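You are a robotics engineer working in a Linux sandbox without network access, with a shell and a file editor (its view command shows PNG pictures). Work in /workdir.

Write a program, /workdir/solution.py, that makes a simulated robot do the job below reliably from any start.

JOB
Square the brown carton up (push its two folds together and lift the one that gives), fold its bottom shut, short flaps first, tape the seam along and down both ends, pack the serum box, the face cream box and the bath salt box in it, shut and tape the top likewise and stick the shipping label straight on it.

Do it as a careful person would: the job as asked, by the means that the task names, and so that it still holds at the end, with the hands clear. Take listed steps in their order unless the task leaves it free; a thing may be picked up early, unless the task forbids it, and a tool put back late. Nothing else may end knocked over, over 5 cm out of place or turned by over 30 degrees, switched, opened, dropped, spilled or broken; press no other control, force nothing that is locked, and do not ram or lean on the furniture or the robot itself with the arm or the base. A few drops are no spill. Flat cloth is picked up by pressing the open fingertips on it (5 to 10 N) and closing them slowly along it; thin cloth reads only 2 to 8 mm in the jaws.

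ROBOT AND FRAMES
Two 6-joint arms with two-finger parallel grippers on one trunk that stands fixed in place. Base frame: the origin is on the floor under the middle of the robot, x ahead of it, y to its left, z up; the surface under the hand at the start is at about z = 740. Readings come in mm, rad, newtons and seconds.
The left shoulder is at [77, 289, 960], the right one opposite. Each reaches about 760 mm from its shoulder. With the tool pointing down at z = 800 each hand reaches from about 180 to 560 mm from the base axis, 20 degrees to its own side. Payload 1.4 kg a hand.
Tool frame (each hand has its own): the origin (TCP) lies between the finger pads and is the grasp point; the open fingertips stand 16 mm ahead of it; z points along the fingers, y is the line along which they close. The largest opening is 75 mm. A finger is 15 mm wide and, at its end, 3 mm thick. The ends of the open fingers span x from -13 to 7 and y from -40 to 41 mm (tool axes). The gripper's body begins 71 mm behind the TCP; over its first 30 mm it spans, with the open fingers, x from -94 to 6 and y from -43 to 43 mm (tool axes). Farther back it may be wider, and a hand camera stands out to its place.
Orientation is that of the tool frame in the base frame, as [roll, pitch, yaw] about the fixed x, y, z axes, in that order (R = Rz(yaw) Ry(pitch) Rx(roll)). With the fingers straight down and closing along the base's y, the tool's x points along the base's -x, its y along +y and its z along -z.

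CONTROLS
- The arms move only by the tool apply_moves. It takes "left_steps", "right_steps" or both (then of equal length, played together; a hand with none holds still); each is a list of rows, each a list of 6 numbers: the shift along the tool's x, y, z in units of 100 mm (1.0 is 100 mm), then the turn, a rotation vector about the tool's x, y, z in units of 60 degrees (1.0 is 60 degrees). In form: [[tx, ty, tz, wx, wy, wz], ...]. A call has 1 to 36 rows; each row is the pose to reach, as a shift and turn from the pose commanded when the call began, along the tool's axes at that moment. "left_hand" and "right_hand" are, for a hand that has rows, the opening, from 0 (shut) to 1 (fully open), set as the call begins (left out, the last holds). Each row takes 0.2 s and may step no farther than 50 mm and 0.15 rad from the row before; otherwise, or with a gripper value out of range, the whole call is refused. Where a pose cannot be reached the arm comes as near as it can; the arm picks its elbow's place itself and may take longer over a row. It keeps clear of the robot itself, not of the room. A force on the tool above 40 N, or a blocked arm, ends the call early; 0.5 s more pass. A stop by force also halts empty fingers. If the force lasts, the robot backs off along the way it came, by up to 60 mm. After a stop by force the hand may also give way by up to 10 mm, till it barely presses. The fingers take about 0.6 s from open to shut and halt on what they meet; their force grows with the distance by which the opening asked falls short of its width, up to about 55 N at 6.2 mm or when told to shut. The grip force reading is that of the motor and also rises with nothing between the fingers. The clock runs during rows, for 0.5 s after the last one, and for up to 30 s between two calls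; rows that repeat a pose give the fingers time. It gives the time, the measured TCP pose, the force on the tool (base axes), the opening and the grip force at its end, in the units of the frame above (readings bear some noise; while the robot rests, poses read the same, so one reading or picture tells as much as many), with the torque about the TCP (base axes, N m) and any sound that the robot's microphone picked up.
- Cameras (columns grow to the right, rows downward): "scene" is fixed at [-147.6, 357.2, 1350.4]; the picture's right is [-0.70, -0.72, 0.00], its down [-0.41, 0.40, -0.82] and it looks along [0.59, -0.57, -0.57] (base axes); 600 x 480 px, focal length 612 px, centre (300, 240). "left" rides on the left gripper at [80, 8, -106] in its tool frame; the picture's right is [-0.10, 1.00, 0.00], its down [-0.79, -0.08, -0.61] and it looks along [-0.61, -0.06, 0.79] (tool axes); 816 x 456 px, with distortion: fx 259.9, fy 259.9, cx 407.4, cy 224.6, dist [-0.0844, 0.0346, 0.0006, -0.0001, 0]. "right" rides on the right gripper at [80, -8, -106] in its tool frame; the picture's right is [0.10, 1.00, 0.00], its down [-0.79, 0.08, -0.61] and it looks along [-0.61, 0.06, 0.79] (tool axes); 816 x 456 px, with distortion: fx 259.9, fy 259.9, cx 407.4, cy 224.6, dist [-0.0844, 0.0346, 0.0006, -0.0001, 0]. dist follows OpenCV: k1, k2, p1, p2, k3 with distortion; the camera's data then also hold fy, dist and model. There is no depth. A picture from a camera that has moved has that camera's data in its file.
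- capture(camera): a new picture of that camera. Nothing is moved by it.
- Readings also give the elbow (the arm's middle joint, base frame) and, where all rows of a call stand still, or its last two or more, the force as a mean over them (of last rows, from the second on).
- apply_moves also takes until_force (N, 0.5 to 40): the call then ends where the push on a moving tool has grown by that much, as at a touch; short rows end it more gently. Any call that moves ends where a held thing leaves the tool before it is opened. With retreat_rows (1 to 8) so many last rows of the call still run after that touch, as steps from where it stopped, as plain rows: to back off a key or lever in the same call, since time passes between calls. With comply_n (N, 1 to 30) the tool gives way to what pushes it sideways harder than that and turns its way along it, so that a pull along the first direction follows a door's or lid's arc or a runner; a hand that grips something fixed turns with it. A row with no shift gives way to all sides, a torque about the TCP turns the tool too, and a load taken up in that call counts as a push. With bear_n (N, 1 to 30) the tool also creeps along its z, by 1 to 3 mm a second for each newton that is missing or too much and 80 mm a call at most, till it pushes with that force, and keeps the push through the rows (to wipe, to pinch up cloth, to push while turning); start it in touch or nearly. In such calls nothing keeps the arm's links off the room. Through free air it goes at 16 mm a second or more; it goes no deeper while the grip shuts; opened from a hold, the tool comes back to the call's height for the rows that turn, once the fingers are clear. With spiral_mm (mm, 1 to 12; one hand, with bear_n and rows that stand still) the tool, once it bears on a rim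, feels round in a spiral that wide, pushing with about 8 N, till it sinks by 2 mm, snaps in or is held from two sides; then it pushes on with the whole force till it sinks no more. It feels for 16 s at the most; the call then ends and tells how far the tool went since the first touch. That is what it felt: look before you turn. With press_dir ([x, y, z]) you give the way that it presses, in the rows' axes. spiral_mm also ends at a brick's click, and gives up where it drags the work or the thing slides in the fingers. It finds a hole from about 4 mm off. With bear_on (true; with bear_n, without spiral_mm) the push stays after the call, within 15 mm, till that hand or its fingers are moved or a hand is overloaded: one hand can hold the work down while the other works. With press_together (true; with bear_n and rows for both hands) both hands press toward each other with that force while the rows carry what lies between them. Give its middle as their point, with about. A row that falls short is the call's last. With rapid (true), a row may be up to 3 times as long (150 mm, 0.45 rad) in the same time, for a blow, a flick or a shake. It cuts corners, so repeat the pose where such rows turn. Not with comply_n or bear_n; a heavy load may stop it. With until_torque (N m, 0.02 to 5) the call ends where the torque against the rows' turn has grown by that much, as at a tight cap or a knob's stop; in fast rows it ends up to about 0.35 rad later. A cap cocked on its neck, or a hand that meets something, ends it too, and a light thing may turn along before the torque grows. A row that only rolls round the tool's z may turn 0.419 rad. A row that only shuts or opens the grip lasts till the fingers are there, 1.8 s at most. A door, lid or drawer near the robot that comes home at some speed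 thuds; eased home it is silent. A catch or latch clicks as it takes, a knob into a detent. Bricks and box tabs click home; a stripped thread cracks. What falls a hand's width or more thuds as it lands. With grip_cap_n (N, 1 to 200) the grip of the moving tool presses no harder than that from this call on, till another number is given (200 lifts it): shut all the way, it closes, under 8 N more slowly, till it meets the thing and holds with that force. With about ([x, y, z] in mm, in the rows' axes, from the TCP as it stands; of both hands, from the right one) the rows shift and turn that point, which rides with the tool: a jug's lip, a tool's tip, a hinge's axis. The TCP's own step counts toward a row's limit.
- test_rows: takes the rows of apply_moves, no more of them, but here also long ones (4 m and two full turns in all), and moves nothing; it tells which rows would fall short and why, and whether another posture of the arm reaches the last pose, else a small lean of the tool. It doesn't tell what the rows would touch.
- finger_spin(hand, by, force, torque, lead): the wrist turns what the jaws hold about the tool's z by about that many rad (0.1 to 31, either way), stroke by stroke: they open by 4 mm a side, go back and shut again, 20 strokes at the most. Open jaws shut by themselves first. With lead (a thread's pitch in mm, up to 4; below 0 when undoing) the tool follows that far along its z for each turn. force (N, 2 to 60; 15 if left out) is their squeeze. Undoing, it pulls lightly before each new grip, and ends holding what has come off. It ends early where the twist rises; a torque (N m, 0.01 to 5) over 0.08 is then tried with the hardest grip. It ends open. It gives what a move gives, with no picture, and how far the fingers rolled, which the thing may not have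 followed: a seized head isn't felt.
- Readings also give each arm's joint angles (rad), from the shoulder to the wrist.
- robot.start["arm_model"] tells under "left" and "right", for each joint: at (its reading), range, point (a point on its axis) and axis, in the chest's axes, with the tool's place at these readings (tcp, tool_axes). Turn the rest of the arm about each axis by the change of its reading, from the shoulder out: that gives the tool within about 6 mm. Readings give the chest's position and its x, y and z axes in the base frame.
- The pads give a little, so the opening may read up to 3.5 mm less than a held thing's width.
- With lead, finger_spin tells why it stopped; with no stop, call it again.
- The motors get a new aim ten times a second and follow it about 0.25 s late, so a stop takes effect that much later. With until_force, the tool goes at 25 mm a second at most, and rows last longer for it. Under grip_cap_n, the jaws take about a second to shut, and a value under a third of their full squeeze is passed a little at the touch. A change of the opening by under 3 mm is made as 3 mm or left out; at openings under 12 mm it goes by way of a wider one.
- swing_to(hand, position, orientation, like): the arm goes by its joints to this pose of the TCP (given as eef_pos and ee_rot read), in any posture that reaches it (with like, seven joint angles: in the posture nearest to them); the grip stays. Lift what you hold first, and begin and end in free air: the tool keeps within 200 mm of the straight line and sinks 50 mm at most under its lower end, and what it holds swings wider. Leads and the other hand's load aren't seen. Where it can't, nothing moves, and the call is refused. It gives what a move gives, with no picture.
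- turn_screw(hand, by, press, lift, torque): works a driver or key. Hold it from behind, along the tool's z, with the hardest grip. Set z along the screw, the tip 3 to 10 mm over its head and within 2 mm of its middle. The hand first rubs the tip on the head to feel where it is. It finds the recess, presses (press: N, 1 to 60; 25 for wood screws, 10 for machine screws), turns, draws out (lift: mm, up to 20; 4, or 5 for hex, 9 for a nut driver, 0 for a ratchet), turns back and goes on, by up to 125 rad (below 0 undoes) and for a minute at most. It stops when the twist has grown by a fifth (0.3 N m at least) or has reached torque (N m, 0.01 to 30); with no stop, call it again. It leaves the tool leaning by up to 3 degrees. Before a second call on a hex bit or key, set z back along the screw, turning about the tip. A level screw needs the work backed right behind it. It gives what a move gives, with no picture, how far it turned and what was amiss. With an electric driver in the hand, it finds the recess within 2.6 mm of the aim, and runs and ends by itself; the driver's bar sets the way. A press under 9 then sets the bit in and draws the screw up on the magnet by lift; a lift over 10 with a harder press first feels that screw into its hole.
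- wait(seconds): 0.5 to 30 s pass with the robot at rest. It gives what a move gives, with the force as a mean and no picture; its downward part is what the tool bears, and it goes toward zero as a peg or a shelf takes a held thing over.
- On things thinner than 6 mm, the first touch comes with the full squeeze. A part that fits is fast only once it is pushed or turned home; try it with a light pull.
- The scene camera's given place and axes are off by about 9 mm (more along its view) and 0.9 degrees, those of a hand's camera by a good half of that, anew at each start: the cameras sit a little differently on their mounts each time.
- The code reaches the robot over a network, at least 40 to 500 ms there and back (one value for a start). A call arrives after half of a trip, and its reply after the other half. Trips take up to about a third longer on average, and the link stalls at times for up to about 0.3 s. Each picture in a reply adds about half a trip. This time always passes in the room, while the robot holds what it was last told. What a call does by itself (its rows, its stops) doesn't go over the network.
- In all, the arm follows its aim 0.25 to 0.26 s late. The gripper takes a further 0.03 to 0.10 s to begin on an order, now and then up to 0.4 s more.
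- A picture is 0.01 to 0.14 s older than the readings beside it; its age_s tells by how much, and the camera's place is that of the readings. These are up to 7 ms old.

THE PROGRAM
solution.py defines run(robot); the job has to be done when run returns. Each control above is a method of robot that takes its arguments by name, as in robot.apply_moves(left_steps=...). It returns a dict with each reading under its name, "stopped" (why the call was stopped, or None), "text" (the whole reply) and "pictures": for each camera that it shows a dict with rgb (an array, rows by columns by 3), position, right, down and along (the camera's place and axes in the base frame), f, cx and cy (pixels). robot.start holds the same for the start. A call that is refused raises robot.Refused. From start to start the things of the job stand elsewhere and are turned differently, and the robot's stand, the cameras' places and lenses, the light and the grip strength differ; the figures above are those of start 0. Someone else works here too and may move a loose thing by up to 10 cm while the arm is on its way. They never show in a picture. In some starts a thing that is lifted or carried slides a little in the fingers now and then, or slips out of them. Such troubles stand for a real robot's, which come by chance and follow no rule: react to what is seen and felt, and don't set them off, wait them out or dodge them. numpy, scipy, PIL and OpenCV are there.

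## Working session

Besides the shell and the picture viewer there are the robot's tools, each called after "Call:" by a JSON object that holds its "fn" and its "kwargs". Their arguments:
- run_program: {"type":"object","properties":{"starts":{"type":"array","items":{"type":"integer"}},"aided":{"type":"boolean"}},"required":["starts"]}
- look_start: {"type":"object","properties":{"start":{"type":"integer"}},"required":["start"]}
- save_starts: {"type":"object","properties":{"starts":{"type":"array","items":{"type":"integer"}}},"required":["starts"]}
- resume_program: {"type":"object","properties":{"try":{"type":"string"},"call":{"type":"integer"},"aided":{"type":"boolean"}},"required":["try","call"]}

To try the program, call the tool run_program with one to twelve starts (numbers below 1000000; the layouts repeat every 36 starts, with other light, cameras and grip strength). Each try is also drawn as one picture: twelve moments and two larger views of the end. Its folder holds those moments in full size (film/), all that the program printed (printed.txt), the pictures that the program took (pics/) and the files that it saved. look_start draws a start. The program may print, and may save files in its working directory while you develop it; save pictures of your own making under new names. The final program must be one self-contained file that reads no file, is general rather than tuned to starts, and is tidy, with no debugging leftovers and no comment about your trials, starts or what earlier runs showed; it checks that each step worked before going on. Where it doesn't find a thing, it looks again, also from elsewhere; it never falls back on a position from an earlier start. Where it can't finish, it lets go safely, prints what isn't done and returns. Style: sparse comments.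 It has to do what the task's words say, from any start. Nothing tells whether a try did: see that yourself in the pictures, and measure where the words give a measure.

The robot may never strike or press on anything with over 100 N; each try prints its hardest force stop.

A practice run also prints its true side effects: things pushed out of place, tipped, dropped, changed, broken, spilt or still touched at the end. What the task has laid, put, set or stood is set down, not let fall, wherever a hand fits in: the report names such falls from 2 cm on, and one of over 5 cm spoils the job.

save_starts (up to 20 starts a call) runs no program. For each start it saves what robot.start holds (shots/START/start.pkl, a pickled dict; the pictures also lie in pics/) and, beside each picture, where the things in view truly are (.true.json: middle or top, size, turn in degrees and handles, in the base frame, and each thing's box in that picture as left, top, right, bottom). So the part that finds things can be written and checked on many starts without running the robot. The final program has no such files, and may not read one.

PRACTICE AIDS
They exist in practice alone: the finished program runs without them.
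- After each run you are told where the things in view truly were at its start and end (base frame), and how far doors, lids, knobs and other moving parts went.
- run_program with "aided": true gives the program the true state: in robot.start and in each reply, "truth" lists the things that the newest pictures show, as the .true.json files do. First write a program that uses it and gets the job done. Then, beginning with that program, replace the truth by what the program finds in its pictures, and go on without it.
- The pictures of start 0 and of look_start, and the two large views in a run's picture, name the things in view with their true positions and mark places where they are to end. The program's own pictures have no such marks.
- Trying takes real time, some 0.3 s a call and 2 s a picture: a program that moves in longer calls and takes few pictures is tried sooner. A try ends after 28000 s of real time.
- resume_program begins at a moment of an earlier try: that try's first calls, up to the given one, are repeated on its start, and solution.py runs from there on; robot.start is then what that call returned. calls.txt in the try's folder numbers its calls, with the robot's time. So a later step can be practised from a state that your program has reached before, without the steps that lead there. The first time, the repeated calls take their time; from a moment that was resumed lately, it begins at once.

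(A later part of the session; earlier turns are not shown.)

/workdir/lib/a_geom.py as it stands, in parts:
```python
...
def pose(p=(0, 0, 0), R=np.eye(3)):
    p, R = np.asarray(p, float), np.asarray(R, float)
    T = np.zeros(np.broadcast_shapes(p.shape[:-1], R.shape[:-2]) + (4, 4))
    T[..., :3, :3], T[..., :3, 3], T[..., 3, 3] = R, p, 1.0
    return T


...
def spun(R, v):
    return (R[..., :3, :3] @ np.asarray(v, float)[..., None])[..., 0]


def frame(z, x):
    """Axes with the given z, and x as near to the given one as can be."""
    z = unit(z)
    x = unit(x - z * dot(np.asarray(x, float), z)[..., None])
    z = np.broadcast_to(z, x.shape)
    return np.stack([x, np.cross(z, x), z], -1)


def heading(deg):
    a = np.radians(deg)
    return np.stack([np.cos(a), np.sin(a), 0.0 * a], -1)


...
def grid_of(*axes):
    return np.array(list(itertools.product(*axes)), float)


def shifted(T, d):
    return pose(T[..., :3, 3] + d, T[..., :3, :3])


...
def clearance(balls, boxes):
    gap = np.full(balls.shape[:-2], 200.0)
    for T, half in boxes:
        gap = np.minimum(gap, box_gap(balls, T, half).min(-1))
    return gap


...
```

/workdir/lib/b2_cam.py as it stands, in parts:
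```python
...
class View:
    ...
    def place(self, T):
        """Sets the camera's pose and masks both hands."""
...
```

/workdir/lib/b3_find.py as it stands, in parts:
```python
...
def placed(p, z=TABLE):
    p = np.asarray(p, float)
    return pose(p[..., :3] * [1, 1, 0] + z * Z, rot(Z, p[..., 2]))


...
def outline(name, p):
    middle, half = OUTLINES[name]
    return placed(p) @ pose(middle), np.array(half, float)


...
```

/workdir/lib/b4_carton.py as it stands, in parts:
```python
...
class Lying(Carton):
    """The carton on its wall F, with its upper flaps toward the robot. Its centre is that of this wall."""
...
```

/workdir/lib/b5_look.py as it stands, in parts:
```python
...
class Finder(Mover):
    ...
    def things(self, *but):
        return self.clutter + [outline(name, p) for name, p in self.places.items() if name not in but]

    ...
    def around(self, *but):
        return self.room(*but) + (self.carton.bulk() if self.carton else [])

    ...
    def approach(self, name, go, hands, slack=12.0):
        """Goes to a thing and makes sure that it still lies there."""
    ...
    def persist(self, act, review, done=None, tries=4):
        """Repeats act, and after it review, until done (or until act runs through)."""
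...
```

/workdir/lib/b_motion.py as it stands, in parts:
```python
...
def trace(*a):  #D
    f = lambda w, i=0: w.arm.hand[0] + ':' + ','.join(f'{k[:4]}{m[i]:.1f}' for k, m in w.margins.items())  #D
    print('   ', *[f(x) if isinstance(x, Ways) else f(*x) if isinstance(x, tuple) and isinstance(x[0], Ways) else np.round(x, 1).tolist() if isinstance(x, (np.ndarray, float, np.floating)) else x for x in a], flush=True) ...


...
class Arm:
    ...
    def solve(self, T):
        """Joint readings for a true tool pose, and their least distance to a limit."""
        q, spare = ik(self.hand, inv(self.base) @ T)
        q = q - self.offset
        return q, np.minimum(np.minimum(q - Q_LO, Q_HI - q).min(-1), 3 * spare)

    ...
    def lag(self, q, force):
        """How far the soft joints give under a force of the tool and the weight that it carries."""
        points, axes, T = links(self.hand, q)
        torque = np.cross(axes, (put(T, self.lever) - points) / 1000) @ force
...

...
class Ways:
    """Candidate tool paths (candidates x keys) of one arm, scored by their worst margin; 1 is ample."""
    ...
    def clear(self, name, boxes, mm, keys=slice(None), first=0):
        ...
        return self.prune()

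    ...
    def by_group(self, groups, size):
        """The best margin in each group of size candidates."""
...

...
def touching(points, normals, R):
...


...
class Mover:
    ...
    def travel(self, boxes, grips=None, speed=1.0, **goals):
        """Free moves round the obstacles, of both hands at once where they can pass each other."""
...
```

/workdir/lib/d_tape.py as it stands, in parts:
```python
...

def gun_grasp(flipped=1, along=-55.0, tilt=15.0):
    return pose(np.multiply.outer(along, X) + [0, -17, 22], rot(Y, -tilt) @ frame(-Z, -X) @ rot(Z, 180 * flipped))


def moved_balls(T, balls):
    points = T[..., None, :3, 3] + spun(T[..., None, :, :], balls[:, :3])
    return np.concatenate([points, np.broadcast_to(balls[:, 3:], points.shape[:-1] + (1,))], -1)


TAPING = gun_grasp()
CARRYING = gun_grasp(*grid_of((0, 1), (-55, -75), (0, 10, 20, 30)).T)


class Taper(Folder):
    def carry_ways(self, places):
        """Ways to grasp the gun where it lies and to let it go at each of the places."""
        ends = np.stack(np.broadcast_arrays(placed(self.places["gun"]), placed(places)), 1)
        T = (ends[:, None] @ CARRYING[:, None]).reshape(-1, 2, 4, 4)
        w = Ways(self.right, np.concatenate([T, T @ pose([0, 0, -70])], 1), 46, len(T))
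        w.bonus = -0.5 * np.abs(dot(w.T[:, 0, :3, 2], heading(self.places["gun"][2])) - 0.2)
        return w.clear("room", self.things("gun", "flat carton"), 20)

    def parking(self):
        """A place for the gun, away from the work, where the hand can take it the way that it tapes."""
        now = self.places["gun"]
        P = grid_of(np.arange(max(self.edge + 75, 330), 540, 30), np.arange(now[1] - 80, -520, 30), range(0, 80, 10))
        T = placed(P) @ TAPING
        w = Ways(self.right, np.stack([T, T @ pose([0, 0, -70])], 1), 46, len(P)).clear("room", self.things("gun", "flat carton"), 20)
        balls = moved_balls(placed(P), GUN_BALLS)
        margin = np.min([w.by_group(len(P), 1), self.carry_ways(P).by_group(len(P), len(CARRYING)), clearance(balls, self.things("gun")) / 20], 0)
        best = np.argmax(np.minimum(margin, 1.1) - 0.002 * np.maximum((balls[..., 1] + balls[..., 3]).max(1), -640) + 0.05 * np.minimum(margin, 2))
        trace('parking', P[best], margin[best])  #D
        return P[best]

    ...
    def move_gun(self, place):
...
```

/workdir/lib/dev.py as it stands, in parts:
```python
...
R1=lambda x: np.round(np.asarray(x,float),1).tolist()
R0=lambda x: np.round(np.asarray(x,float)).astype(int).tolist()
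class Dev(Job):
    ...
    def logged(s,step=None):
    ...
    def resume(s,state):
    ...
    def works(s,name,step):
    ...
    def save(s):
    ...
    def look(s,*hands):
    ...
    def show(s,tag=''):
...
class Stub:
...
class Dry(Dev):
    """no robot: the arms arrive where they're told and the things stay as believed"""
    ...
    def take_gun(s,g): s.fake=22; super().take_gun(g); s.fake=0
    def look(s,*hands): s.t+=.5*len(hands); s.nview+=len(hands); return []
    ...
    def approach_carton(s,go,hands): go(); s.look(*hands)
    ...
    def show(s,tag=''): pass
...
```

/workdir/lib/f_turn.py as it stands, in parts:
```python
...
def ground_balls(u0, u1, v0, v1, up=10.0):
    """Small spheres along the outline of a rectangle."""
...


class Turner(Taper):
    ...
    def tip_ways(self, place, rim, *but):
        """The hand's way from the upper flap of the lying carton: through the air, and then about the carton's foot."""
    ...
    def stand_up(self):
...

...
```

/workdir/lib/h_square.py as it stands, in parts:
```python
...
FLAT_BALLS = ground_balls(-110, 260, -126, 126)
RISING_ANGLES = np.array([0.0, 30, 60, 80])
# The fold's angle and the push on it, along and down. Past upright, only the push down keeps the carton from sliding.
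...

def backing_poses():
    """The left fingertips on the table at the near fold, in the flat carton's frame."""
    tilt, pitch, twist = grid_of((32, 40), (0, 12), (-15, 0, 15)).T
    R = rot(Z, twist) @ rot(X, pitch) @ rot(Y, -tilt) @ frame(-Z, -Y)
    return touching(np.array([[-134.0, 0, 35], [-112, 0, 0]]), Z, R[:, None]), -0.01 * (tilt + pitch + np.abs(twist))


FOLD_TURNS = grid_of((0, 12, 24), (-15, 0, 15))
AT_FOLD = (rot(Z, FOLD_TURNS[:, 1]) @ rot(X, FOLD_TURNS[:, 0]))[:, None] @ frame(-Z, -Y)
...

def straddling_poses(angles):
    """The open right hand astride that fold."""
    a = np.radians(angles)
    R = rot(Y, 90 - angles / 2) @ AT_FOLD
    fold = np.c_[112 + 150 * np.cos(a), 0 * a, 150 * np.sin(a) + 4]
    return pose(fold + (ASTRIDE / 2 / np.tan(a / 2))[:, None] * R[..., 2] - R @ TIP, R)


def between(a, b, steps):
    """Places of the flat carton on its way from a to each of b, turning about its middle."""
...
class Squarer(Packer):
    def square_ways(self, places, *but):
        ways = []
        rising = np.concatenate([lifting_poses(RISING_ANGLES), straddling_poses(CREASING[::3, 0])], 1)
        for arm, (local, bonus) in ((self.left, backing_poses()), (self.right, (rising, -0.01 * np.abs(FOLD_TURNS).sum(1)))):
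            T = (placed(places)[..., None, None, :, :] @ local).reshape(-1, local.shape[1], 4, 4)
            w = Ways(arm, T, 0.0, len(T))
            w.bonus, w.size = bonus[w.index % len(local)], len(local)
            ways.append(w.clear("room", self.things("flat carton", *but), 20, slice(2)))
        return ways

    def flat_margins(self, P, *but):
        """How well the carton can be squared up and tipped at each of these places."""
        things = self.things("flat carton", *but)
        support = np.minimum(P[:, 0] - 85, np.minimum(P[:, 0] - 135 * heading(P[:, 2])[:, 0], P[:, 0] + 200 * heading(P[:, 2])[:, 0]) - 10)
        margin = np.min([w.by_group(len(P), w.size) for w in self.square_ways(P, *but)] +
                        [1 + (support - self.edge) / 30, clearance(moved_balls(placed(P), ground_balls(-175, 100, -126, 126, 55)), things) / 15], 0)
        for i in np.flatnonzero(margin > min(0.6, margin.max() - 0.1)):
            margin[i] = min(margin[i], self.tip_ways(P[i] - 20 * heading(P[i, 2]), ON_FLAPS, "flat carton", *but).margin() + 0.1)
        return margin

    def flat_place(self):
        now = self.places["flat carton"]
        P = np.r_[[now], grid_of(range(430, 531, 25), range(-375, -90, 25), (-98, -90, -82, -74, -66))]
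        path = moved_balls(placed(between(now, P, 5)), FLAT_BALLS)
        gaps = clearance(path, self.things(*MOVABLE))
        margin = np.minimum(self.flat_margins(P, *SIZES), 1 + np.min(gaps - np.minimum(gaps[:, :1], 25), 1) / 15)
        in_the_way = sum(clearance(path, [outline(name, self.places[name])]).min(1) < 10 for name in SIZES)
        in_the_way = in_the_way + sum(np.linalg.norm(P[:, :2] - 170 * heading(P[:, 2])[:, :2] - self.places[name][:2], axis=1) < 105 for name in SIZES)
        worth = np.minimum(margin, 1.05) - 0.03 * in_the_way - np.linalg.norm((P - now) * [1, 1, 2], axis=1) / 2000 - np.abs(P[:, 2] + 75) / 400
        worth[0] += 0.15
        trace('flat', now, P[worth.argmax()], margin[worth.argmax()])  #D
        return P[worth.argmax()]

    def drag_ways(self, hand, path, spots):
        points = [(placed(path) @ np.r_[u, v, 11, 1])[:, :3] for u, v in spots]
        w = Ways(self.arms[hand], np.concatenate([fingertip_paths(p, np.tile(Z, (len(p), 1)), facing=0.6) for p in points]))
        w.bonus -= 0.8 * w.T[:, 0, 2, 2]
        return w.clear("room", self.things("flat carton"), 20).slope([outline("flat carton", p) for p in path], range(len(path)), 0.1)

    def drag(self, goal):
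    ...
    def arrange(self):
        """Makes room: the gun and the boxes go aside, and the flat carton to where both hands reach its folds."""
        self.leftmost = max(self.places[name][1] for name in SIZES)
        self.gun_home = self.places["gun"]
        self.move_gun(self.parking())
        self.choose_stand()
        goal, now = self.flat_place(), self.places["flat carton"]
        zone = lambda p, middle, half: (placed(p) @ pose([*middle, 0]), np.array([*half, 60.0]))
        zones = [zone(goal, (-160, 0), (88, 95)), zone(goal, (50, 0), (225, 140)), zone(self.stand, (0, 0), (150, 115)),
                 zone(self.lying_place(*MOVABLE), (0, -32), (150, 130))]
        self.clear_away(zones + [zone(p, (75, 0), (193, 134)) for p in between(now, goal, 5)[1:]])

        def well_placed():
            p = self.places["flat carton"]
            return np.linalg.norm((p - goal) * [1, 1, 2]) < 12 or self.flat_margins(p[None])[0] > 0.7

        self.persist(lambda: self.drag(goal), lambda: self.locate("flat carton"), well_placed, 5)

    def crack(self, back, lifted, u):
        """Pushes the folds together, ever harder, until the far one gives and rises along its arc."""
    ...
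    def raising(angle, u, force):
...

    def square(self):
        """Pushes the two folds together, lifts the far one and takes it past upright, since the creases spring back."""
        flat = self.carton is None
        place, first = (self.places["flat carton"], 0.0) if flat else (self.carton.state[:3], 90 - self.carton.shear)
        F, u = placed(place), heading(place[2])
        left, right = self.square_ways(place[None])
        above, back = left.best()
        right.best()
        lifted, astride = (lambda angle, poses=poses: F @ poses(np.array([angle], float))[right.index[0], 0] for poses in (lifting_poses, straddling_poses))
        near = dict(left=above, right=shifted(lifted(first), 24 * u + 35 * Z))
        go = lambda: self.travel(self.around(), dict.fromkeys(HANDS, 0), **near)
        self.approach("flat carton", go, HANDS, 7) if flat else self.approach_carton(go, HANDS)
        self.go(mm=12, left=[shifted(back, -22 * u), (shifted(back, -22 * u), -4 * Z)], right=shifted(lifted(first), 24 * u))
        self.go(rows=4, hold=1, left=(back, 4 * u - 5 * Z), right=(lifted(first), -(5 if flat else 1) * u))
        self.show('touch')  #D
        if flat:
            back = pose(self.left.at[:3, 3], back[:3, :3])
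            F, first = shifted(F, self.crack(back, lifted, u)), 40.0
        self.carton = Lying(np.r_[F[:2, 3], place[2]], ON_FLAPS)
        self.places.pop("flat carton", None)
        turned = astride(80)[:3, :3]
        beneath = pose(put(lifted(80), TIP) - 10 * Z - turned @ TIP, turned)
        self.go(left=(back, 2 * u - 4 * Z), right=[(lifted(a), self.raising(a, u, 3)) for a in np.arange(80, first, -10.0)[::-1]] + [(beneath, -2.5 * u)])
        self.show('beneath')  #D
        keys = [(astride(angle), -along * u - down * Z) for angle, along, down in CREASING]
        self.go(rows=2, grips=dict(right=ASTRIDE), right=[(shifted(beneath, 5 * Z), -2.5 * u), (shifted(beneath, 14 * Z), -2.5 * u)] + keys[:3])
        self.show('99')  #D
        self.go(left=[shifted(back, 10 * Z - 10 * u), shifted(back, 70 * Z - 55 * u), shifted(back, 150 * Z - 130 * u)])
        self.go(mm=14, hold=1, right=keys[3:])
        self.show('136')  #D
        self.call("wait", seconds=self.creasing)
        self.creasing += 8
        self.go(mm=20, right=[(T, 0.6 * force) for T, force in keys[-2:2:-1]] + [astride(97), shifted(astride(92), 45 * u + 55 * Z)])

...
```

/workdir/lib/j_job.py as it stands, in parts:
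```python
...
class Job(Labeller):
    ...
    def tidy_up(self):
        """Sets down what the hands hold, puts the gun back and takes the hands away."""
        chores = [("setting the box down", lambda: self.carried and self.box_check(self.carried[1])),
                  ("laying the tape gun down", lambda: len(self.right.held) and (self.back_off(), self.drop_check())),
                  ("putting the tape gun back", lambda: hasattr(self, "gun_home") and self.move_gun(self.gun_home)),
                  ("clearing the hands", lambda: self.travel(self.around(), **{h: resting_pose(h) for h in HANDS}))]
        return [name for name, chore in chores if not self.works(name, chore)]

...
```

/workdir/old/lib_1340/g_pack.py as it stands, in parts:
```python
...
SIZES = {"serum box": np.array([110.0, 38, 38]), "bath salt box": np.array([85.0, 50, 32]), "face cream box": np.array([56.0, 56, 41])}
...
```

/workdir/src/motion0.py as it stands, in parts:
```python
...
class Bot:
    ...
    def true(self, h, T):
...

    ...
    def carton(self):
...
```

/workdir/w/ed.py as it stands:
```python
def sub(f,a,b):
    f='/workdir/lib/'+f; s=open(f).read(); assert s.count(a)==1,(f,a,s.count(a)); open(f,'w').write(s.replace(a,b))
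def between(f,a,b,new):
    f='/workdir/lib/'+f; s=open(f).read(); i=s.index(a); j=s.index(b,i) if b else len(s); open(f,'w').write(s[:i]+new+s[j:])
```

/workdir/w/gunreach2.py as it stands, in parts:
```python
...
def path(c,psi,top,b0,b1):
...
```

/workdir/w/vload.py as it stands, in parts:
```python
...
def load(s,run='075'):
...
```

```bash
cd /workdir/w; python - <<'E'
from ed import *
between('h_square.py','RISING_ANGLES =','def backing_poses','''RISING_ANGLES = np.array([0.0, 30, 60, 99])
# The fold's angle and the push on it, along and down. Past upright, only the push down keeps the carton from sliding.
CREASING = np.array([[80, 3.2, 1.5], [90, 2.8, 4], [99, 1.9, 7.5], [108, 1, 7], [117, 0.3, 6.5], [126, 0, 6], [136, 0, 6.5]])


''')
between('h_square.py','def straddling_poses','def between(','''def straddling_poses(angles):
    """The open right hand astride that fold, one finger behind it and one on top."""
    a, R = np.radians(angles), rot(Y, 18) @ AT_FOLD
    behind = np.c_[114 + 150 * np.cos(a) - 23 / np.tan(np.maximum(a, 1.25)), 0 * a, 150 * np.sin(a) - 19]
    outer = np.sign(R[..., :1, 1]) * R[..., 1]
    return touching(behind - 37.5 * outer, Z, np.broadcast_to(R, (len(R), len(a), 3, 3)))


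''')
sub('h_square.py','FOLD_TURNS = grid_of((0, 12, 24), (-15, 0, 15))','FOLD_TURNS = grid_of((0, 12, 24), (-12, 0, 12))')
sub('h_square.py','straddling_poses(CREASING[::3, 0])','straddling_poses(np.array([20.0, 80, 136]))')
between('h_square.py','        near = dict(left=above, right=shifted(lifted(first)',"        self.show('99')",'''        over = lambda: shifted(astride(max(first - 10, 12)), 20 * u + 50 * Z)
        near = dict(left=above, right=shifted(lifted(0), 24 * u + 35 * Z) if flat else over())
        go = lambda: self.travel(self.around(), dict(left=0, right=0 if flat else 75), **near)
        self.approach("flat carton", go, HANDS, 7) if flat else self.approach_carton(go, HANDS)
        self.go(mm=12, left=[shifted(back, -22 * u), (shifted(back, -22 * u), -4 * Z)], right=shifted(near["right"], -35 * flat * Z))
        if flat:
            self.go(rows=4, hold=1, left=(back, 4 * u - 5 * Z), right=(lifted(0), -5 * u))
            self.show('touch')  #D
            back = pose(self.left.at[:3, 3], back[:3, :3])
            F, first = shifted(F, self.crack(back, lifted, u)), 36.0
            self.carton = Lying(np.r_[F[:2, 3], place[2]], ON_FLAPS)
            del self.places["flat carton"]
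            self.go(left=(back, 2 * u - 4 * Z), right=[(lifted(a), self.raising(a, u, 3)) for a in (55, 70, 85, 99)] +
                    [shifted(lifted(a), 6 * u) for a in (85, 70, 55, 42)] + [shifted(lifted(first), 25 * u), shifted(over(), 14 * Z)])
        self.go(rows=2, grips=dict(right=75), left=(back, 2 * u - 4 * Z), right=[over(), shifted(over(), -50 * Z)])
        self.show('astride')  #D
        keys = [(astride(angle), -along * u - down * Z) for angle, along, down in CREASING]
        self.go(mm=20, right=[(astride(a), self.raising(a, u, 2.5)) for a in np.arange(max(first - 8, 14), 75, 12)] + [k for k in keys[:3]])
''')
sub('h_square.py','[astride(97), shifted(astride(92), 45 * u + 55 * Z)]','[astride(97), shifted(astride(92), 20 * u + 55 * Z)]')
E
cd ..; python w/t_lay.py 4 11
```

```text
4 194.0 {'serum box': [255, -20, -150], 'bath salt box': [383, -69, -45], 'face cream box': [351, 81, -93], 'flat carton': [407, -317, -90], 'label': [523, -61, -2], 'gun': [380, -638, -25]} [([736, 355], [245, 252, 125], 90), ([799, -392], [283, 158, 185], 89)]
    parking [330.0, -717.7, 10.0] 1.5
    stand [405.0, -252.0, -58.0] [-15.0, -9.2, 0.2, 17.8, 34.0]
[455, -350, -82] [0.4, 0.3, 2.3, 0.6, 0.1]
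[455, -350, -90] [-0.0, 0.4, 3.2, 0.8, 0.2]
[430, -325, -74] [1.0, 1.4, -0.0, -0.1, 0.3]
[430, -325, -98] [-0.2, 1.8, 1.9, 0.2, 1.3]
[430, -350, -90] [0.6, 0.3, 3.2, -0.2, 0.2]
[455, -325, -82] [-0.2, 1.4, 0.6, 0.5, 0.6]
[430, -325, -90] [-0.1, 1.4, 1.5, -0.2, 1.9]
[430, -300, -90] [-0.2, 2.4, -0.1, -0.2, 2.4]
dict_keys(['reach', 'trunk', 'room']) [1.8, 5.2, 0.9] [-0.8, 7.3, 1.2]
[3.0, 2.7, 2.7, 3.2, -0.8, 1.9, 3.5] [[-35, 67, 52, 42, 75, -37], [-34, 57, 54, 49, 76, -35], [-30, 43, 67, 49, 77, -31], [-20, 26, 90, 42, 81, -22], [-35, 81, 14, 79, 64, -34], [-26, 42, 67, 61, 65, -24], [-15, 29, 99, 37, 68, -12]]
11 244.0 {'serum box': [324, 59, 73], 'bath salt box': [380, -77, 102], 'face cream box': [434, 89, -93], 'flat carton': [468, -340, -116], 'label': [607, -38, 13], 'gun': [503, -706, 25]} [([764, 352], [248, 240, 123], 90), ([856, -403], [151, 223, 237], 3)]
    parking [360.0, -755.5, 10.0] -4.8
    stand [445.0, -180.0, -52.0] [51.5, 67.7, 87.5, 106.8, 124.5]
[480, -325, -90] [1.0, 2.8, 2.4, 1.3, 2.1]
[455, -325, -98] [0.9, 3.3, 3.2, 1.2, 2.1]
[480, -300, -90] [0.8, 3.0, 0.8, 1.4, 2.1]
[455, -325, -90] [2.1, 2.9, 2.4, 0.8, 2.1]
[430, -300, -98] [2.0, 3.6, 1.9, 0.8, 2.1]
[455, -300, -90] [2.0, 3.2, 0.8, 0.8, 2.1]
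[455, -350, -90] [1.7, 2.0, 4.0, 0.8, 1.8]
[455, -300, -98] [0.7, 3.5, 1.6, 1.3, 2.1]
dict_keys(['reach', 'trunk', 'room']) [1.8, 6.2, 3.7] [-0.8, 7.3, 1.9]
[3.0, 2.7, 2.7, 3.2, -0.8, 1.9, 3.5] [[-35, 67, 52, 42, 75, -37], [-34, 57, 54, 49, 76, -35], [-30, 43, 67, 49, 77, -31], [-20, 26, 90, 42, 81, -22], [-35, 81, 14, 79, 64, -34], [-26, 42, 67, 61, 65, -24], [-15, 29, 99, 37, 68, -12]]
```

```bash
cd /workdir; grep -E "layout|parking|failed" w/dryB.txt; cat > w/t_gun.py <<'E'
import sys; sys.path.insert(0,'/workdir/lib')
from dev import *
import json,glob
j=Dry(Stub())
rows=[]
for s in range(36):
    T={}
    for f in glob.glob(f'/workdir/shots/{s}/pics/*.true.json'):
        d=json.load(open(f)); d=d['things'] if isinstance(d,dict) else d
        for t in d: T[t['name']]=t
    g=T.get('red tape gun')
    if not g: print(s,'no gun'); continue
    p=np.r_[g['centre'][:2],g['yaw']]
    out=[]
    for tilts,leans in (((0,10,20,30),(0,)),((0,15,30,45),(0,)),((0,15,30,45),(-15,0,15))):
        G=grid_of((0,1),(-55,-75,-95),tilts,leans)
        K=pose(np.outer(G[:,1],X)+[0,-17,22],rot(X,G[:,3])@rot(Y,-G[:,2])@frame(-Z,-X)@rot(Z,180*G[:,0]))
        K=placed(p)@K; m=np.minimum(j.right.solve(K)[1],j.right.solve(shifted(K@pose([0,0,-45]),0*Z))[1])/.25
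        out.append(f'{m.max():.1f} {R0(G[m.argmax()])}')
    if float(out[0].split()[0])<1.5: print(s,R0(p),*out)
E
python w/t_gun.py
```

```text
######## layout 17
    parking [369.0, -680.0, 20.0] 1.8
######## layout 22
    parking [369.0, -650.0, 20.0] 1.7
######## layout 23
    parking [330.0, -724.8, 10.0] 1.5
######## layout 30
    parking [330.0, -560.0, 30.0] 2.4
######## layout 32
    parking [419.0, -604.0, 30.0] 1.8
0 no gun
2 no gun
3 no gun
4 no gun
7 no gun
8 no gun
9 no gun
11 no gun
12 no gun
13 no gun
15 no gun
16 no gun
17 no gun
18 no gun
20 no gun
21 no gun
22 no gun
23 no gun
24 no gun
25 no gun
26 no gun
27 no gun
28 no gun
30 no gun
31 no gun
32 no gun
33 no gun
34 no gun
35 no gun
```

```bash
cd /workdir; cat > w/t_gun.py <<'E'
import sys; sys.path.insert(0,'/workdir/lib')
from dev import *
j=Dry(Stub())
for s in (0,1,3,4,6,9,11,17,22,23,30,32):
    D=pickle.load(open(f'/workdir/w/layout{s}.pkl','rb')); p=D['T']['gun']
    out=[]
    for tilts,leans in (((0,10,20,30),(0,)),((0,15,30,45),(0,)),((0,15,30),(-12,0,12)),((0,15,30,45),(-12,0,12))):
        G=grid_of((0,1),(-55,-75,-95),tilts,leans)
        K=pose(np.outer(G[:,1],X)+[0,-17,22],rot(X,G[:,3])@rot(Y,-G[:,2])@frame(-Z,-X)@rot(Z,180*G[:,0]))
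        K=placed(p)@K; m=np.minimum(j.right.solve(K)[1],j.right.solve(K@pose([0,0,-70]))[1])/.25
        out.append(f'{m.max():.1f} {R0(G[m.argmax()])}')
    print(s,R0(p),D['edge'],*out)
E
python w/t_gun.py | sed 's/, /,/g'; grep -h "red tape gun" runs/075_start11/printed.txt | head -3
```

```text
0 [443,-662,-20] 244.0 4.8 [0,-75,30,0] 4.8 [0,-75,30,0] 4.8 [0,-75,30,0] 4.8 [0,-75,30,0]
1 [493,-529,16] 294.0 3.9 [0,-55,30,0] 3.9 [0,-55,30,0] 4.4 [0,-55,30,-12] 4.4 [0,-55,30,-12]
3 [537,-618,12] 294.0 3.0 [0,-95,30,0] 3.4 [0,-55,45,0] 4.4 [0,-55,30,-12] 4.4 [0,-55,30,-12]
4 [380,-638,-25] 194.0 4.2 [0,-75,20,0] 3.9 [0,-55,30,0] 4.3 [0,-75,15,-12] 4.3 [0,-75,15,-12]
6 [435,-605,-14] 194.0 4.4 [0,-55,30,0] 4.4 [0,-55,30,0] 4.4 [0,-55,30,0] 4.4 [0,-55,30,0]
9 [524,-491,15] 294.0 4.3 [0,-95,30,0] 4.3 [0,-95,30,0] 4.4 [0,-55,30,-12] 4.4 [0,-55,30,-12]
11 [503,-706,25] 244.0 -4.8 [1,-55,30,0] -4.7 [0,-55,45,0] 1.1 [0,-95,30,-12] 1.4 [0,-75,45,-12]
17 [509,-600,27] 294.0 2.0 [0,-55,30,0] 2.6 [0,-55,45,0] 3.3 [0,-95,15,-12] 3.3 [0,-95,15,-12]
22 [532,-570,-6] 294.0 4.8 [0,-95,30,0] 4.8 [0,-95,30,0] 4.9 [0,-55,30,-12] 4.9 [0,-55,30,-12]
23 [415,-705,3] 196.0 2.8 [0,-75,30,0] 3.2 [0,-55,45,0] 3.9 [0,-55,30,-12] 3.9 [0,-55,30,-12]
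30 [504,-480,20] 244.0 4.1 [0,-55,30,0] 4.1 [0,-55,30,0] 4.3 [0,-95,15,-12] 4.3 [0,-95,15,-12]
32 [546,-524,0] 344.0 4.8 [0,-95,30,0] 4.8 [0,-95,30,0] 4.8 [0,-95,30,0] 4.8 [0,-95,30,0]
```

```bash
cd /workdir/w; python - <<'E'
from ed import *
sub('h_square.py','FOLD_TURNS = grid_of((0, 12, 24), (-12, 0, 12))','FOLD_TURNS = grid_of((0, 12, 24, 34), (-12, 0, 12))')
sub('h_square.py','straddling_poses(np.array([20.0, 80, 136]))], 1)','shifted(straddling_poses(np.array([26.0, 80, 136])), np.outer([1, 0, 0], OVER))], 1)')
sub('h_square.py','over = lambda: shifted(astride(max(first - 10, 12)), 20 * u + 50 * Z)','over = lambda: shifted(astride(max(first - 10, 12)), spun(F, OVER))')
sub('h_square.py','right=[over(), shifted(over(), -50 * Z)]','right=[over(), shifted(over(), -OVER[2] * Z)]')
sub('h_square.py','shifted(over(), 14 * Z)])','over()])')
sub('h_square.py','''[136, 0, 6.5]])
''','''[136, 0, 6.5]])
OVER = np.array([14.0, 0, 56])
''')
between('h_square.py','    def flat_margins','    def drag_ways','''    def flat_margins(self, P, *but):
        """How well the carton can be squared up at each of these places."""
        support = np.minimum(P[:, 0] - 85, np.minimum(P[:, 0] - 135 * heading(P[:, 2])[:, 0], P[:, 0] + 200 * heading(P[:, 2])[:, 0]) - 10)
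        room = clearance(moved_balls(placed(P), ground_balls(-175, 100, -126, 126, 55)), self.things("flat carton", *but))
        return np.min([w.by_group(len(P), w.size) for w in self.square_ways(P, *but)] + [1 + (support - self.edge) / 30, room / 15], 0)

    def tip_margin(self, p, *but):
        return self.tip_ways(p, ON_FLAPS, "flat carton", *but).margin() + 0.2

    def flat_place(self):
        """The best place for squaring the carton up and tipping it, and its margin."""
        now, best = self.places["flat carton"], np.array([480.0, -240, -82])
        for steps in (grid_of(range(-50, 51, 25), range(-125, 151, 25), range(-16, 17, 8)), grid_of(*[range(-16, 17, 8)] * 2, range(-6, 7, 3))):
            P = np.r_[[now], best + steps]
            path = moved_balls(placed(between(now, P, 5)), FLAT_BALLS)
            gaps = clearance(path, self.things(*MOVABLE))
            margin = np.minimum(self.flat_margins(P, *SIZES), 1 + np.min(gaps - np.minimum(gaps[:, :1], 20), 1) / 18)
            in_the_way = sum(clearance(path, [outline(name, self.places[name])]).min(1) < 10 for name in SIZES)
            in_the_way += sum(np.linalg.norm(P[:, :2] - 170 * heading(P[:, 2])[:, :2] - self.places[name][:2], axis=1) < 105 for name in SIZES)
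            cost = 0.03 * in_the_way + np.linalg.norm((P - now) * [1, 1, 2], axis=1) / 2000 + np.abs(P[:, 2] + 75) / 400
            cost[0] -= 0.15
            short = np.argsort(cost - np.minimum(margin, 1.05))[:40]
            margin[short] = np.minimum(margin[short], [self.tip_margin(p, *SIZES) for p in P[short]])
            i = short[np.argmin((cost - np.minimum(margin, 1.05))[short])]
            best = P[i]
        trace('flat', now, best, margin[i])  #D
        return best, margin[i]

''')
sub('h_square.py','goal, now = self.flat_place(), self.places["flat carton"]','(goal, margin), now = self.flat_place(), self.places["flat carton"]')
sub('h_square.py','return np.linalg.norm((p - goal) * [1, 1, 2]) < 12 or self.flat_margins(p[None])[0] > 0.7',
 'return np.linalg.norm((p - goal) * [1, 1, 2]) < 9 or min(self.flat_margins(p[None])[0], self.tip_margin(p)) > min(0.7, 0.6 * margin)')
# gun grasps with a lean
between('d_tape.py','def gun_grasp','def moved_balls','''def gun_grasp(flipped=1, along=-55.0, tilt=15.0, lean=0.0):
    return pose(np.multiply.outer(along, X) + [0, -17, 22], rot(X, lean) @ rot(Y, -tilt) @ frame(-Z, -X) @ rot(Z, 180 * flipped))


''')
between('d_tape.py','CARRYING = ','class Taper','''CARRYING = grid_of((0, 1), (-55, -80), (0, 15, 30), (0, -12, -24))


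''')
between('d_tape.py','        ends = np.stack(np.broadcast_arrays','    def parking','''        up, down = placed(self.places["gun"]) @ gun_grasp(*CARRYING.T), placed(places)[:, None] @ gun_grasp(*CARRYING.T[:3])
        T = np.stack(np.broadcast_arrays(up, down), 2).reshape(-1, 2, 4, 4)
        w = Ways(self.right, np.concatenate([T, T @ pose([0, 0, -70])], 1), 46, len(T))
        w.bonus = -0.5 * np.abs(dot(w.T[:, 0, :3, 2], heading(self.places["gun"][2])) - 0.2) + 0.04 * CARRYING[w.index % len(CARRYING), 3]
        return w.clear("room", self.things("gun", "flat carton"), 20)

''')
E
grep -n "CARRYING\|take_gun\|self.grasp" ../lib/*.py
```

```text
../lib/d_tape.py:30:CARRYING = grid_of((0, 1), (-55, -80), (0, 15, 30), (0, -12, -24))
../lib/d_tape.py:36:        up, down = placed(self.places["gun"]) @ gun_grasp(*CARRYING.T), placed(places)[:, None] @ gun_grasp(*CARRYING.T[:3])
../lib/d_tape.py:39:        w.bonus = -0.5 * np.abs(dot(w.T[:, 0, :3, 2], heading(self.places["gun"][2])) - 0.2) + 0.04 * CARRYING[w.index % len(CARRYING), 3]
../lib/d_tape.py:49:        margin = np.min([w.by_group(len(P), 1), self.carry_ways(P).by_group(len(P), len(CARRYING)), clearance(balls, self.things("gun")) / 20], 0)
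../lib/d_tape.py:54:    def take_gun(self, grasp):
../lib/d_tape.py:63:        self.grasp, self.gun_place = grasp, self.places.pop("gun")
../lib/d_tape.py:69:        T = placed(place) @ self.grasp
../lib/d_tape.py:83:            gun = self.right.at @ inv(self.grasp)
../lib/d_tape.py:93:            self.take_gun(CARRYING[w.index[0]])
../lib/d_tape.py:173:                self.take_gun(TAPING)
../lib/dev.py:112:    def take_gun(s,g): s.fake=22; super().take_gun(g); s.fake=0
```

```bash
cd /workdir/w; python - <<'E'
from ed import *
sub('d_tape.py','''    def take_gun(self, grasp):
        at = lambda: placed(self.places["gun"]) @ grasp
''','''    def take_gun(self, *style):
        grasp, at = gun_grasp(*style[:3]), lambda: placed(self.places["gun"]) @ gun_grasp(*style)
''')
sub('d_tape.py','self.take_gun(CARRYING[w.index[0]])','self.take_gun(*CARRYING[w.index[0]])')
sub('d_tape.py','self.take_gun(TAPING)','self.take_gun()')
sub('dev.py','def take_gun(s,g): s.fake=22; super().take_gun(g); s.fake=0','def take_gun(s,*g): s.fake=22; super().take_gun(*g); s.fake=0')
E
cd ..; cat > w/dryall.sh <<'E'
cd /workdir; for k in ${@:-0 1 3 4 6 9 11 17 22 23 30 32}; do python lib/dev.py $k; done > w/dryA.txt 2>&1; grep -E "layout|RETRY|failed|CURVE|flat |views|Error" w/dryA.txt | cut -c1-120 | tr '\n' ' ' | sed 's/######## /\n/g; s/, /,/g; s/  */ /g; s/\.0//g'; echo
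E
chmod +x w/dryall.sh; w/dryall.sh; ls runs/076_start4/state*; grep -n "spot\|=====" runs/076_start4/printed.txt | cut -c1-130 | tail -12
```

```text
layout 0 flat [471,-199,-131] [472,-232,-76] 1.2 views 70 calls 225 t 649.8 
layout 1 flat [495,-163,-113] [497,-165,-77] 1.6 views 72 calls 244 t 665.9 
layout 3 flat [448,-308,-5] [472,-257,-79] 1.1 views 71 calls 235 t 670.3 
layout 4 flat [407,-317,-90] [438,-332,-77] 0.6 views 69 calls 225 t 634.5 
layout 6 flat [420,-288,-68] [446,-306,-98] 0.5 views 69 calls 225 t 645.1 
layout 9 flat [519,-127,-79] [471,-131,-74] 1.5 views 71 calls 236 t 662 
layout 11 flat [468,-340,-116] [471,-315,-87] 1 RETRY the hand cannot get there RETRY the hand cannot get there RETRY the hand cannot get there RETRY the hand cannot get there putting the tape gun back failed: it did not work in several tries views 72 calls 231 t 649.2 
layout 17 flat [457,-237,-59] [471,-223,-74] 1.1 views 67 calls 231 t 644.9 
layout 22 flat [469,-143,-54] [471,-140,-74] 1 views 68 calls 240 t 659.5 
layout 23 flat [335,-254,-57] [471,-331,-90] 1.1 views 69 calls 227 t 650.9 
layout 30 flat [394,-6,-91] [439,-90,-74] 1.2 views 72 calls 243 t 665 
layout 32 flat [552,-100,-108] [546,-124,-77] 1.5 views 73 calls 253 t 691.5 
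runs/076_start4/state0.pkl
runs/076_start4/state110.pkl
runs/076_start4/state115.pkl
runs/076_start4/state117.pkl
runs/076_start4/state119.pkl
runs/076_start4/state128.pkl
runs/076_start4/state28.pkl
runs/076_start4/state30.pkl
runs/076_start4/state39.pkl
runs/076_start4/state41.pkl
runs/076_start4/state52.pkl
runs/076_start4/state57.pkl
runs/076_start4/state60.pkl
runs/076_start4/state65.pkl
runs/076_start4/state68.pkl
runs/076_start4/state75.pkl
runs/076_start4/state78.pkl
runs/076_start4/state91.pkl
runs/076_start4/state94.pkl
41:[68] spot flat carton 25 [402, -340, -83] err [-18.6, 12.4, 1.5] [0.4, 70.0, 0.07]
46:[75] spot flat carton 130 [398, -351, -84] err [-22.8, 1.2, -1.3] [0.7, 44.0, 0.16]
50:[78] spot flat carton 25 [425, -353, -84] err [4.6, -0.1, -0.3] [0.71, 71.0, 0.11]
60:[91] spot flat carton 130 [418, -350, -83] err [-3.0, 1.1, 1.5] [0.6, 62.0, 0.29]
63:[94] spot flat carton 25 [430, -352, -83] err [8.6, -1.5, 1.5] [0.48, 75.0, 0.1]
85:[115] t=223.4 real=728 cpu=46    ===== letting go
86:[117] t=228.1 real=736 cpu=46    ===== setting the box down
87:[117] t=228.1 real=736 cpu=46    ===== laying the tape gun down
88:[117] t=228.1 real=736 cpu=46    ===== putting the tape gun back
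90:[119] spot gun 25 [334, -719, 11] err [4.6, -2.0, 0.8] [0.69, 27.0, 0.73]
92:[128] spot gun 25 [366, -643, -29] err [10.8, -5.9, 1.1] [0.79, 21.0, 0.61]
93:[128] t=245.7 real=781 cpu=46    ===== clearing the hands
```

```bash
cd /workdir/w; python - <<'E'
from ed import *
sub('d_tape.py','''    def take_gun(self, *style):''','''    def return_gun(self):
        """Puts the gun back where it lay, or as near to there as the hand reaches."""
        steps = grid_of((0, -14, -26), (0, 14, 26), (0, -9, -18, 9))
        steps = steps[np.linalg.norm(steps[:, :2], axis=1) < 32]
        margin = self.carry_ways(self.gun_home + steps).by_group(len(steps), len(CARRYING))
        self.move_gun(self.gun_home + steps[np.argmax(np.minimum(margin, 0.8) - np.linalg.norm(steps, axis=1) / 100)])

    def take_gun(self, *style):''')
sub('j_job.py','self.move_gun(self.gun_home)','self.return_gun()')
E
cd ..; w/dryall.sh 11; cat > solution.py <<'E'
import sys; sys.path.insert(0,'/workdir/lib')
from dev import *
def run(robot):
    j=Dev(robot).resume('076_start4/state78')
    def steps():
        j.creasing=9.0
        j.persist(j.square, j.track_squared, lambda: j.carton and j.carton.shear < 4, 2)
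        j.stand_up(); j.works('fold',j.fold_flaps); j.save()
    j.logged(steps)
E
```

```text
layout 11 flat [468,-340,-116] [471,-315,-87] 1 views 70 calls 234 t 659.1 
```

Call:
{"fn": "resume_program", "kwargs": {"try": "076_start4", "call": 78, "aided": true}}

```text
start 4: the program ran to its end; ended at 245 s after 34 calls; force stops 1, the hardest at 40 N; side effects: none; picture: runs/077_start4/film.png
truly, at the start (base frame, mm): brown carton middle [407.0, -317.0, 742.0], turned -90.0 degrees; serum box middle [255.0, -20.0, 759.0], turned -150.0 degrees; brown carton inside top [362.0, -317.0, 818.0], turned -90.0 degrees; face cream box middle [351.0, 81.0, 760.0], turned -93.0 degrees; bath salt box middle [383.0, -69.0, 756.0], turned -45.0 degrees; shipping label middle [523.0, -61.0, 815.0], turned -92.0 degrees; brown carton left bottom flap middle [322.0, -282.0, 748.0], turned to 0.0 degrees (shut 90.0, open 0.0); brown carton front bottom flap middle [318.0, -317.0, 742.0], turned to 0.0 degrees (shut 90.0, open 0.0); brown carton left wall middle [407.0, -282.0, 748.0], turned to 2.0 degrees (shut 90.0, open 0.0); brown carton back bottom flap middle [319.0, -467.0, 751.0], turned to 0.0 degrees (shut 90.0, open 0.0); brown carton left top flap middle [492.0, -282.0, 748.0], turned to 0.0 degrees (shut 90.0, open 0.0); brown carton front top flap middle [496.0, -317.0, 742.0], turned to 0.0 degrees (shut 90.0, open 0.0); brown carton back wall middle [407.0, -467.0, 751.0], turned to 178.0 degrees (shut 90.0, open 0.0); brown carton right bottom flap middle [323.0, -502.0, 744.0], turned to -0.0 degrees (shut 90.0, open 0.0); face oil bottle middle [600.0, 455.0, 777.0], turned -90.0 degrees; brown carton right wall middle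 [408.0, -502.0, 744.0], turned to 2.0 degrees (shut 90.0, open 0.0)
truly, at the end (base frame, mm): brown carton middle [440.0, -335.0, 742.0], turned -83.0 degrees; brown carton inside top [396.0, -340.0, 819.0], turned -83.0 degrees; face cream box middle [351.0, 81.0, 760.0], turned -93.0 degrees; bath salt box middle [367.0, -38.0, 756.0], turned -119.0 degrees; shipping label middle [523.0, -61.0, 815.0], turned -92.0 degrees; brown carton left bottom flap middle [351.0, -310.0, 748.0], turned to 0.0 degrees (shut 90.0, open 0.0); brown carton left wall middle [436.0, -300.0, 748.0], turned to 2.0 degrees (shut 90.0, open 0.0); brown carton front bottom flap middle [352.0, -346.0, 742.0], turned to 0.1 degrees (shut 90.0, open 0.0); brown carton left top flap middle [520.0, -290.0, 748.0], turned to 0.1 degrees (shut 90.0, open 0.0); brown carton back bottom flap middle [370.0, -495.0, 751.0], turned to 0.0 degrees (shut 90.0, open 0.0); label feeder middle [549.0, -62.0, 777.0], turned -92.0 degrees; brown carton front top flap middle [528.0, -324.0, 742.0], turned to -0.0 degrees (shut 90.0, open 0.0); brown carton right bottom flap middle [378.0, -529.0, 744.0], turned to 0.2 degrees (shut 90.0, open 0.0); brown carton back wall middle [458.0, -484.0, 751.0], turned to 178.0 degrees (shut 90.0, open 0.0); brown carton right wall middle [462.0, -519.0, 744.0], turned to 2.0 degrees (shut 90.0, open 0.0); brown carton back top flap middle [546.0, -473.0, 751.0], turned to 0.1 degrees (shut 90.0, open 0.0)
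truly, parts that move: brown carton left bottom flap turns from 90 (shut) to 0 (open) degrees: 0 at the start, 0 to 0 on the way, 0 at the end; brown carton front bottom flap turns from 90 (shut) to 0 (open) degrees: 0 at the start, 0 to 0.1 on the way, 0.1 at the end; brown carton left wall turns from 90 (shut) to 0 (open) degrees: 2 at the start, 2 to 2 on the way, 2 at the end; brown carton back bottom flap turns from 90 (shut) to 0 (open) degrees: 0 at the start, 0 to 0 on the way, 0 at the end; brown carton left top flap turns from 90 (shut) to 0 (open) degrees: 0 at the start, 0 to 0.1 on the way, 0.1 at the end; brown carton front top flap turns from 90 (shut) to 0 (open) degrees: 0 at the start, 0 to 0 on the way, -0 at the end; brown carton back wall turns from 90 (shut) to 0 (open) degrees: 178 at the start, 178 to 178 on the way, 178 at the end; brown carton right bottom flap turns from 90 (shut) to 0 (open) degrees: -0 at the start, -0 to 0.2 on the way, 0.2 at the end
calls 112 t 244.7 truth used | 1
```

```bash
cd /workdir; ls runs | tail -3; cut -c1-220 runs/077_start4/log.txt | head -70
```

```text
076_start4
076_start9
077_start4
    way left l:reac0.8,trun5.2,room0.7
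    way right r:reac3.1,trun5.0,room0.5
[81] spot flat carton 25 [415, -352, -79] err [-5.8, 0.6, 4.1] [0.35, 76.0, 0.06]
    TRUTH USED
[83] t=164.6 touch | l p=[405,-222,757] e=[0,11,1]/3 W=[2,-8,-8] o=0.0 | r p=[442,-604,758] e=[-1,8,-2]/2 W=[0,3,-1] o=0.0
[84] t=165.8 8 | l p=[404,-223,759] e=[0,-1,2]/0 W=[1,-9,-6] o=0.0 | r p=[441,-600,771] e=[-1,4,1]/1 W=[0,6,-1] o=0.0
[85] t=167.2 14 | l p=[404,-224,760] e=[-1,-2,3]/0 W=[2,-14,-7] o=0.0 | r p=[442,-597,780] e=[0,7,1]/2 W=[-1,12,0] o=0.0
   # 86 stopped in row 4 (right hand): the arm was blocked (hand on something outside); the commanded pose is now the measured one
[89] t=174.2 40 | l p=[402,-224,758] e=[-2,-2,1]/0 W=[1,-4,-4] o=0.0 | r p=[428,-544,836] e=[-11,28,-15]/7 W=[0,0,1] o=0.0
[91] t=180.9 astride | l p=[403,-224,758] e=[-2,-2,1]/0 W=[1,-2,-4] o=0.0 | r p=[443,-565,817] e=[-2,1,2]/0 W=[1,0,-1] o=74.8
[92] t=184.1 99 | l p=[403,-224,758] e=[-2,-2,1]/0 W=[1,-2,-4] o=0.0 | r p=[399,-393,874] e=[-28,13,-23]/8 W=[1,0,-1] o=74.8
[94] t=188.9 136 | l p=[390,-91,905] e=[0,3,-2]/0 W=[0,0,0] o=0.0 | r p=[393,-340,833] e=[-26,2,-21]/7 W=[0,0,0] o=74.8
    way left l:reac4.6,trun4.0,othe1.6,room2.0
    way right r:reac1.9,trun1.9,othe1.7,room3.0
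    TRUE lying False
[99] t=204.0 track Lying [427, -285, -89, 1, -12, -5, 1, -27] err None 0.38 152
    TRUE lying False
[99] t=204.0 track Lying [444, -281, -89, 15, -21, -2, 10, -6] err None 0.37 149
    TRUE lying False
[99] t=204.0 track Lying [422, -345, -84, 37, 1, 4, 6, 7] err None 0.47 173
    way left l:reac1.1,trun5.5,room0.4
    way right r:reac1.7,trun5.5,room0.5
    TRUE lying False
[102] confirm [5, -2, -3] 0.4 49 true None
[104] t=214.3 astride | l p=[408,-212,757] e=[0,13,1]/3 W=[2,-8,-8] o=0.0 | r p=[435,-543,854] e=[-2,0,1]/0 W=[0,0,0] o=74.8
[105] t=217.0 99 | l p=[409,-212,757] e=[0,13,1]/3 W=[2,-8,-8] o=0.0 | r p=[402,-397,877] e=[-21,11,-21]/6 W=[0,0,1] o=74.8
[107] t=221.9 136 | l p=[397,-94,904] e=[1,2,-2]/0 W=[0,0,0] o=0.0 | r p=[399,-346,839] e=[-18,-2,-15]/5 W=[1,0,-1] o=74.8
    way left l:reac4.6,trun4.1,othe1.6,room2.0
    way right r:reac2.0,trun1.9,othe1.7,room3.0
    TRUE lying False
[112] t=244.7 track Lying [426, -344, -86, -2, -5, -3, 0, -11] err None 0.41 152
    TRUE lying False
[112] t=244.7 track Lying [419, -292, -84, 18, 3, 0, 3, -15] err None 0.44 139
    TRUE lying False
[112] t=244.7 track Lying [421, -282, -90, 32, 9, -3, 9, 10] err None 0.46 154
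Traceback (most recent call last):
  File "/workdir/lib/dev.py", line 15, in logged
    try: (step or s.run)()
         ~~~~~~~~~~~~~~~^^
  File "solution.py", line 7, in steps
    j.persist(j.square, j.track_squared, lambda: j.carton and j.carton.shear < 4, 2)
    ~~~~~~~~~^^^^^^^^^^^^^^^^^^^^^^^^^^^^^^^^^^^^^^^^^^^^^^^^^^^^^^^^^^^^^^^^^^^^^^^
  File "/workdir/lib/b5_look.py", line 162, in persist
    raise Failed("it did not work in several tries")
b_motion.Failed: it did not work in several tries
```

```bash
cd /workdir; cat > solution.py <<'E'
import sys; sys.path.insert(0,'/workdir/lib')
from dev import *
class E(Dev):
    def crack(s,back,lifted,u):
        fold = pose(s.right.at[:3, 3], lifted(0)[:3, :3])
        print('R',R1(spun(inv(placed(s.places['flat carton'])),fold[:3,2])*57),'L',R1(spun(inv(placed(s.places['flat carton'])),back[:3,2])*57),R1(spun(inv(placed(s.places['flat carton'])),back[:3,0])*57))
        def keys(*F):
            return dict(left=[(back, f*u-(5+f/10)*Z) for f,l in F],right=[(shifted(fold,l*Z),(0.5*(l>0)+f*l/370)*Z-f*u) for f,l in F])
        def attempt(tag,*F,**k):
            try: s.go(**k,**keys(*F)); ok='ok'
            except Stopped as e: ok=str(e)[:60]
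            print(tag,ok,'lag',np.round(s.right.lag(s.right.aim,-max(f for f,l in F)*u),2).tolist(),'read',s.last['right_contact_force'],s.last['left_contact_force']); s.show(tag)
            return ok=='ok'
        def reset(): s.go(rows=3,**keys((6,0)))
        for f in (22,26,30):
            attempt('base',(14,0),rows=2)
            attempt(f'pulse{f}',(f,0),(f,0),(14,0))
            reset()
        attempt('base',(14,0),rows=2)
        attempt('bear',(24,0),rows=3,hold=8,options=dict(bear_n=24,press_together=True))
        s.look('right'); print(s.truth.get('brown carton right wall',{}).get('now'))
        raise SystemExit
    def call(s,name,**a):
        s.last=r=super().call(name,**a); return r
def run(robot):
    j=E(robot).resume('076_start4/state78')
    j.approach=lambda name,go,*a: go()
    j.places['flat carton']=np.array([421.,-353,-83.3])
    j.logged(j.square)
E
```

```text
(no output)
```

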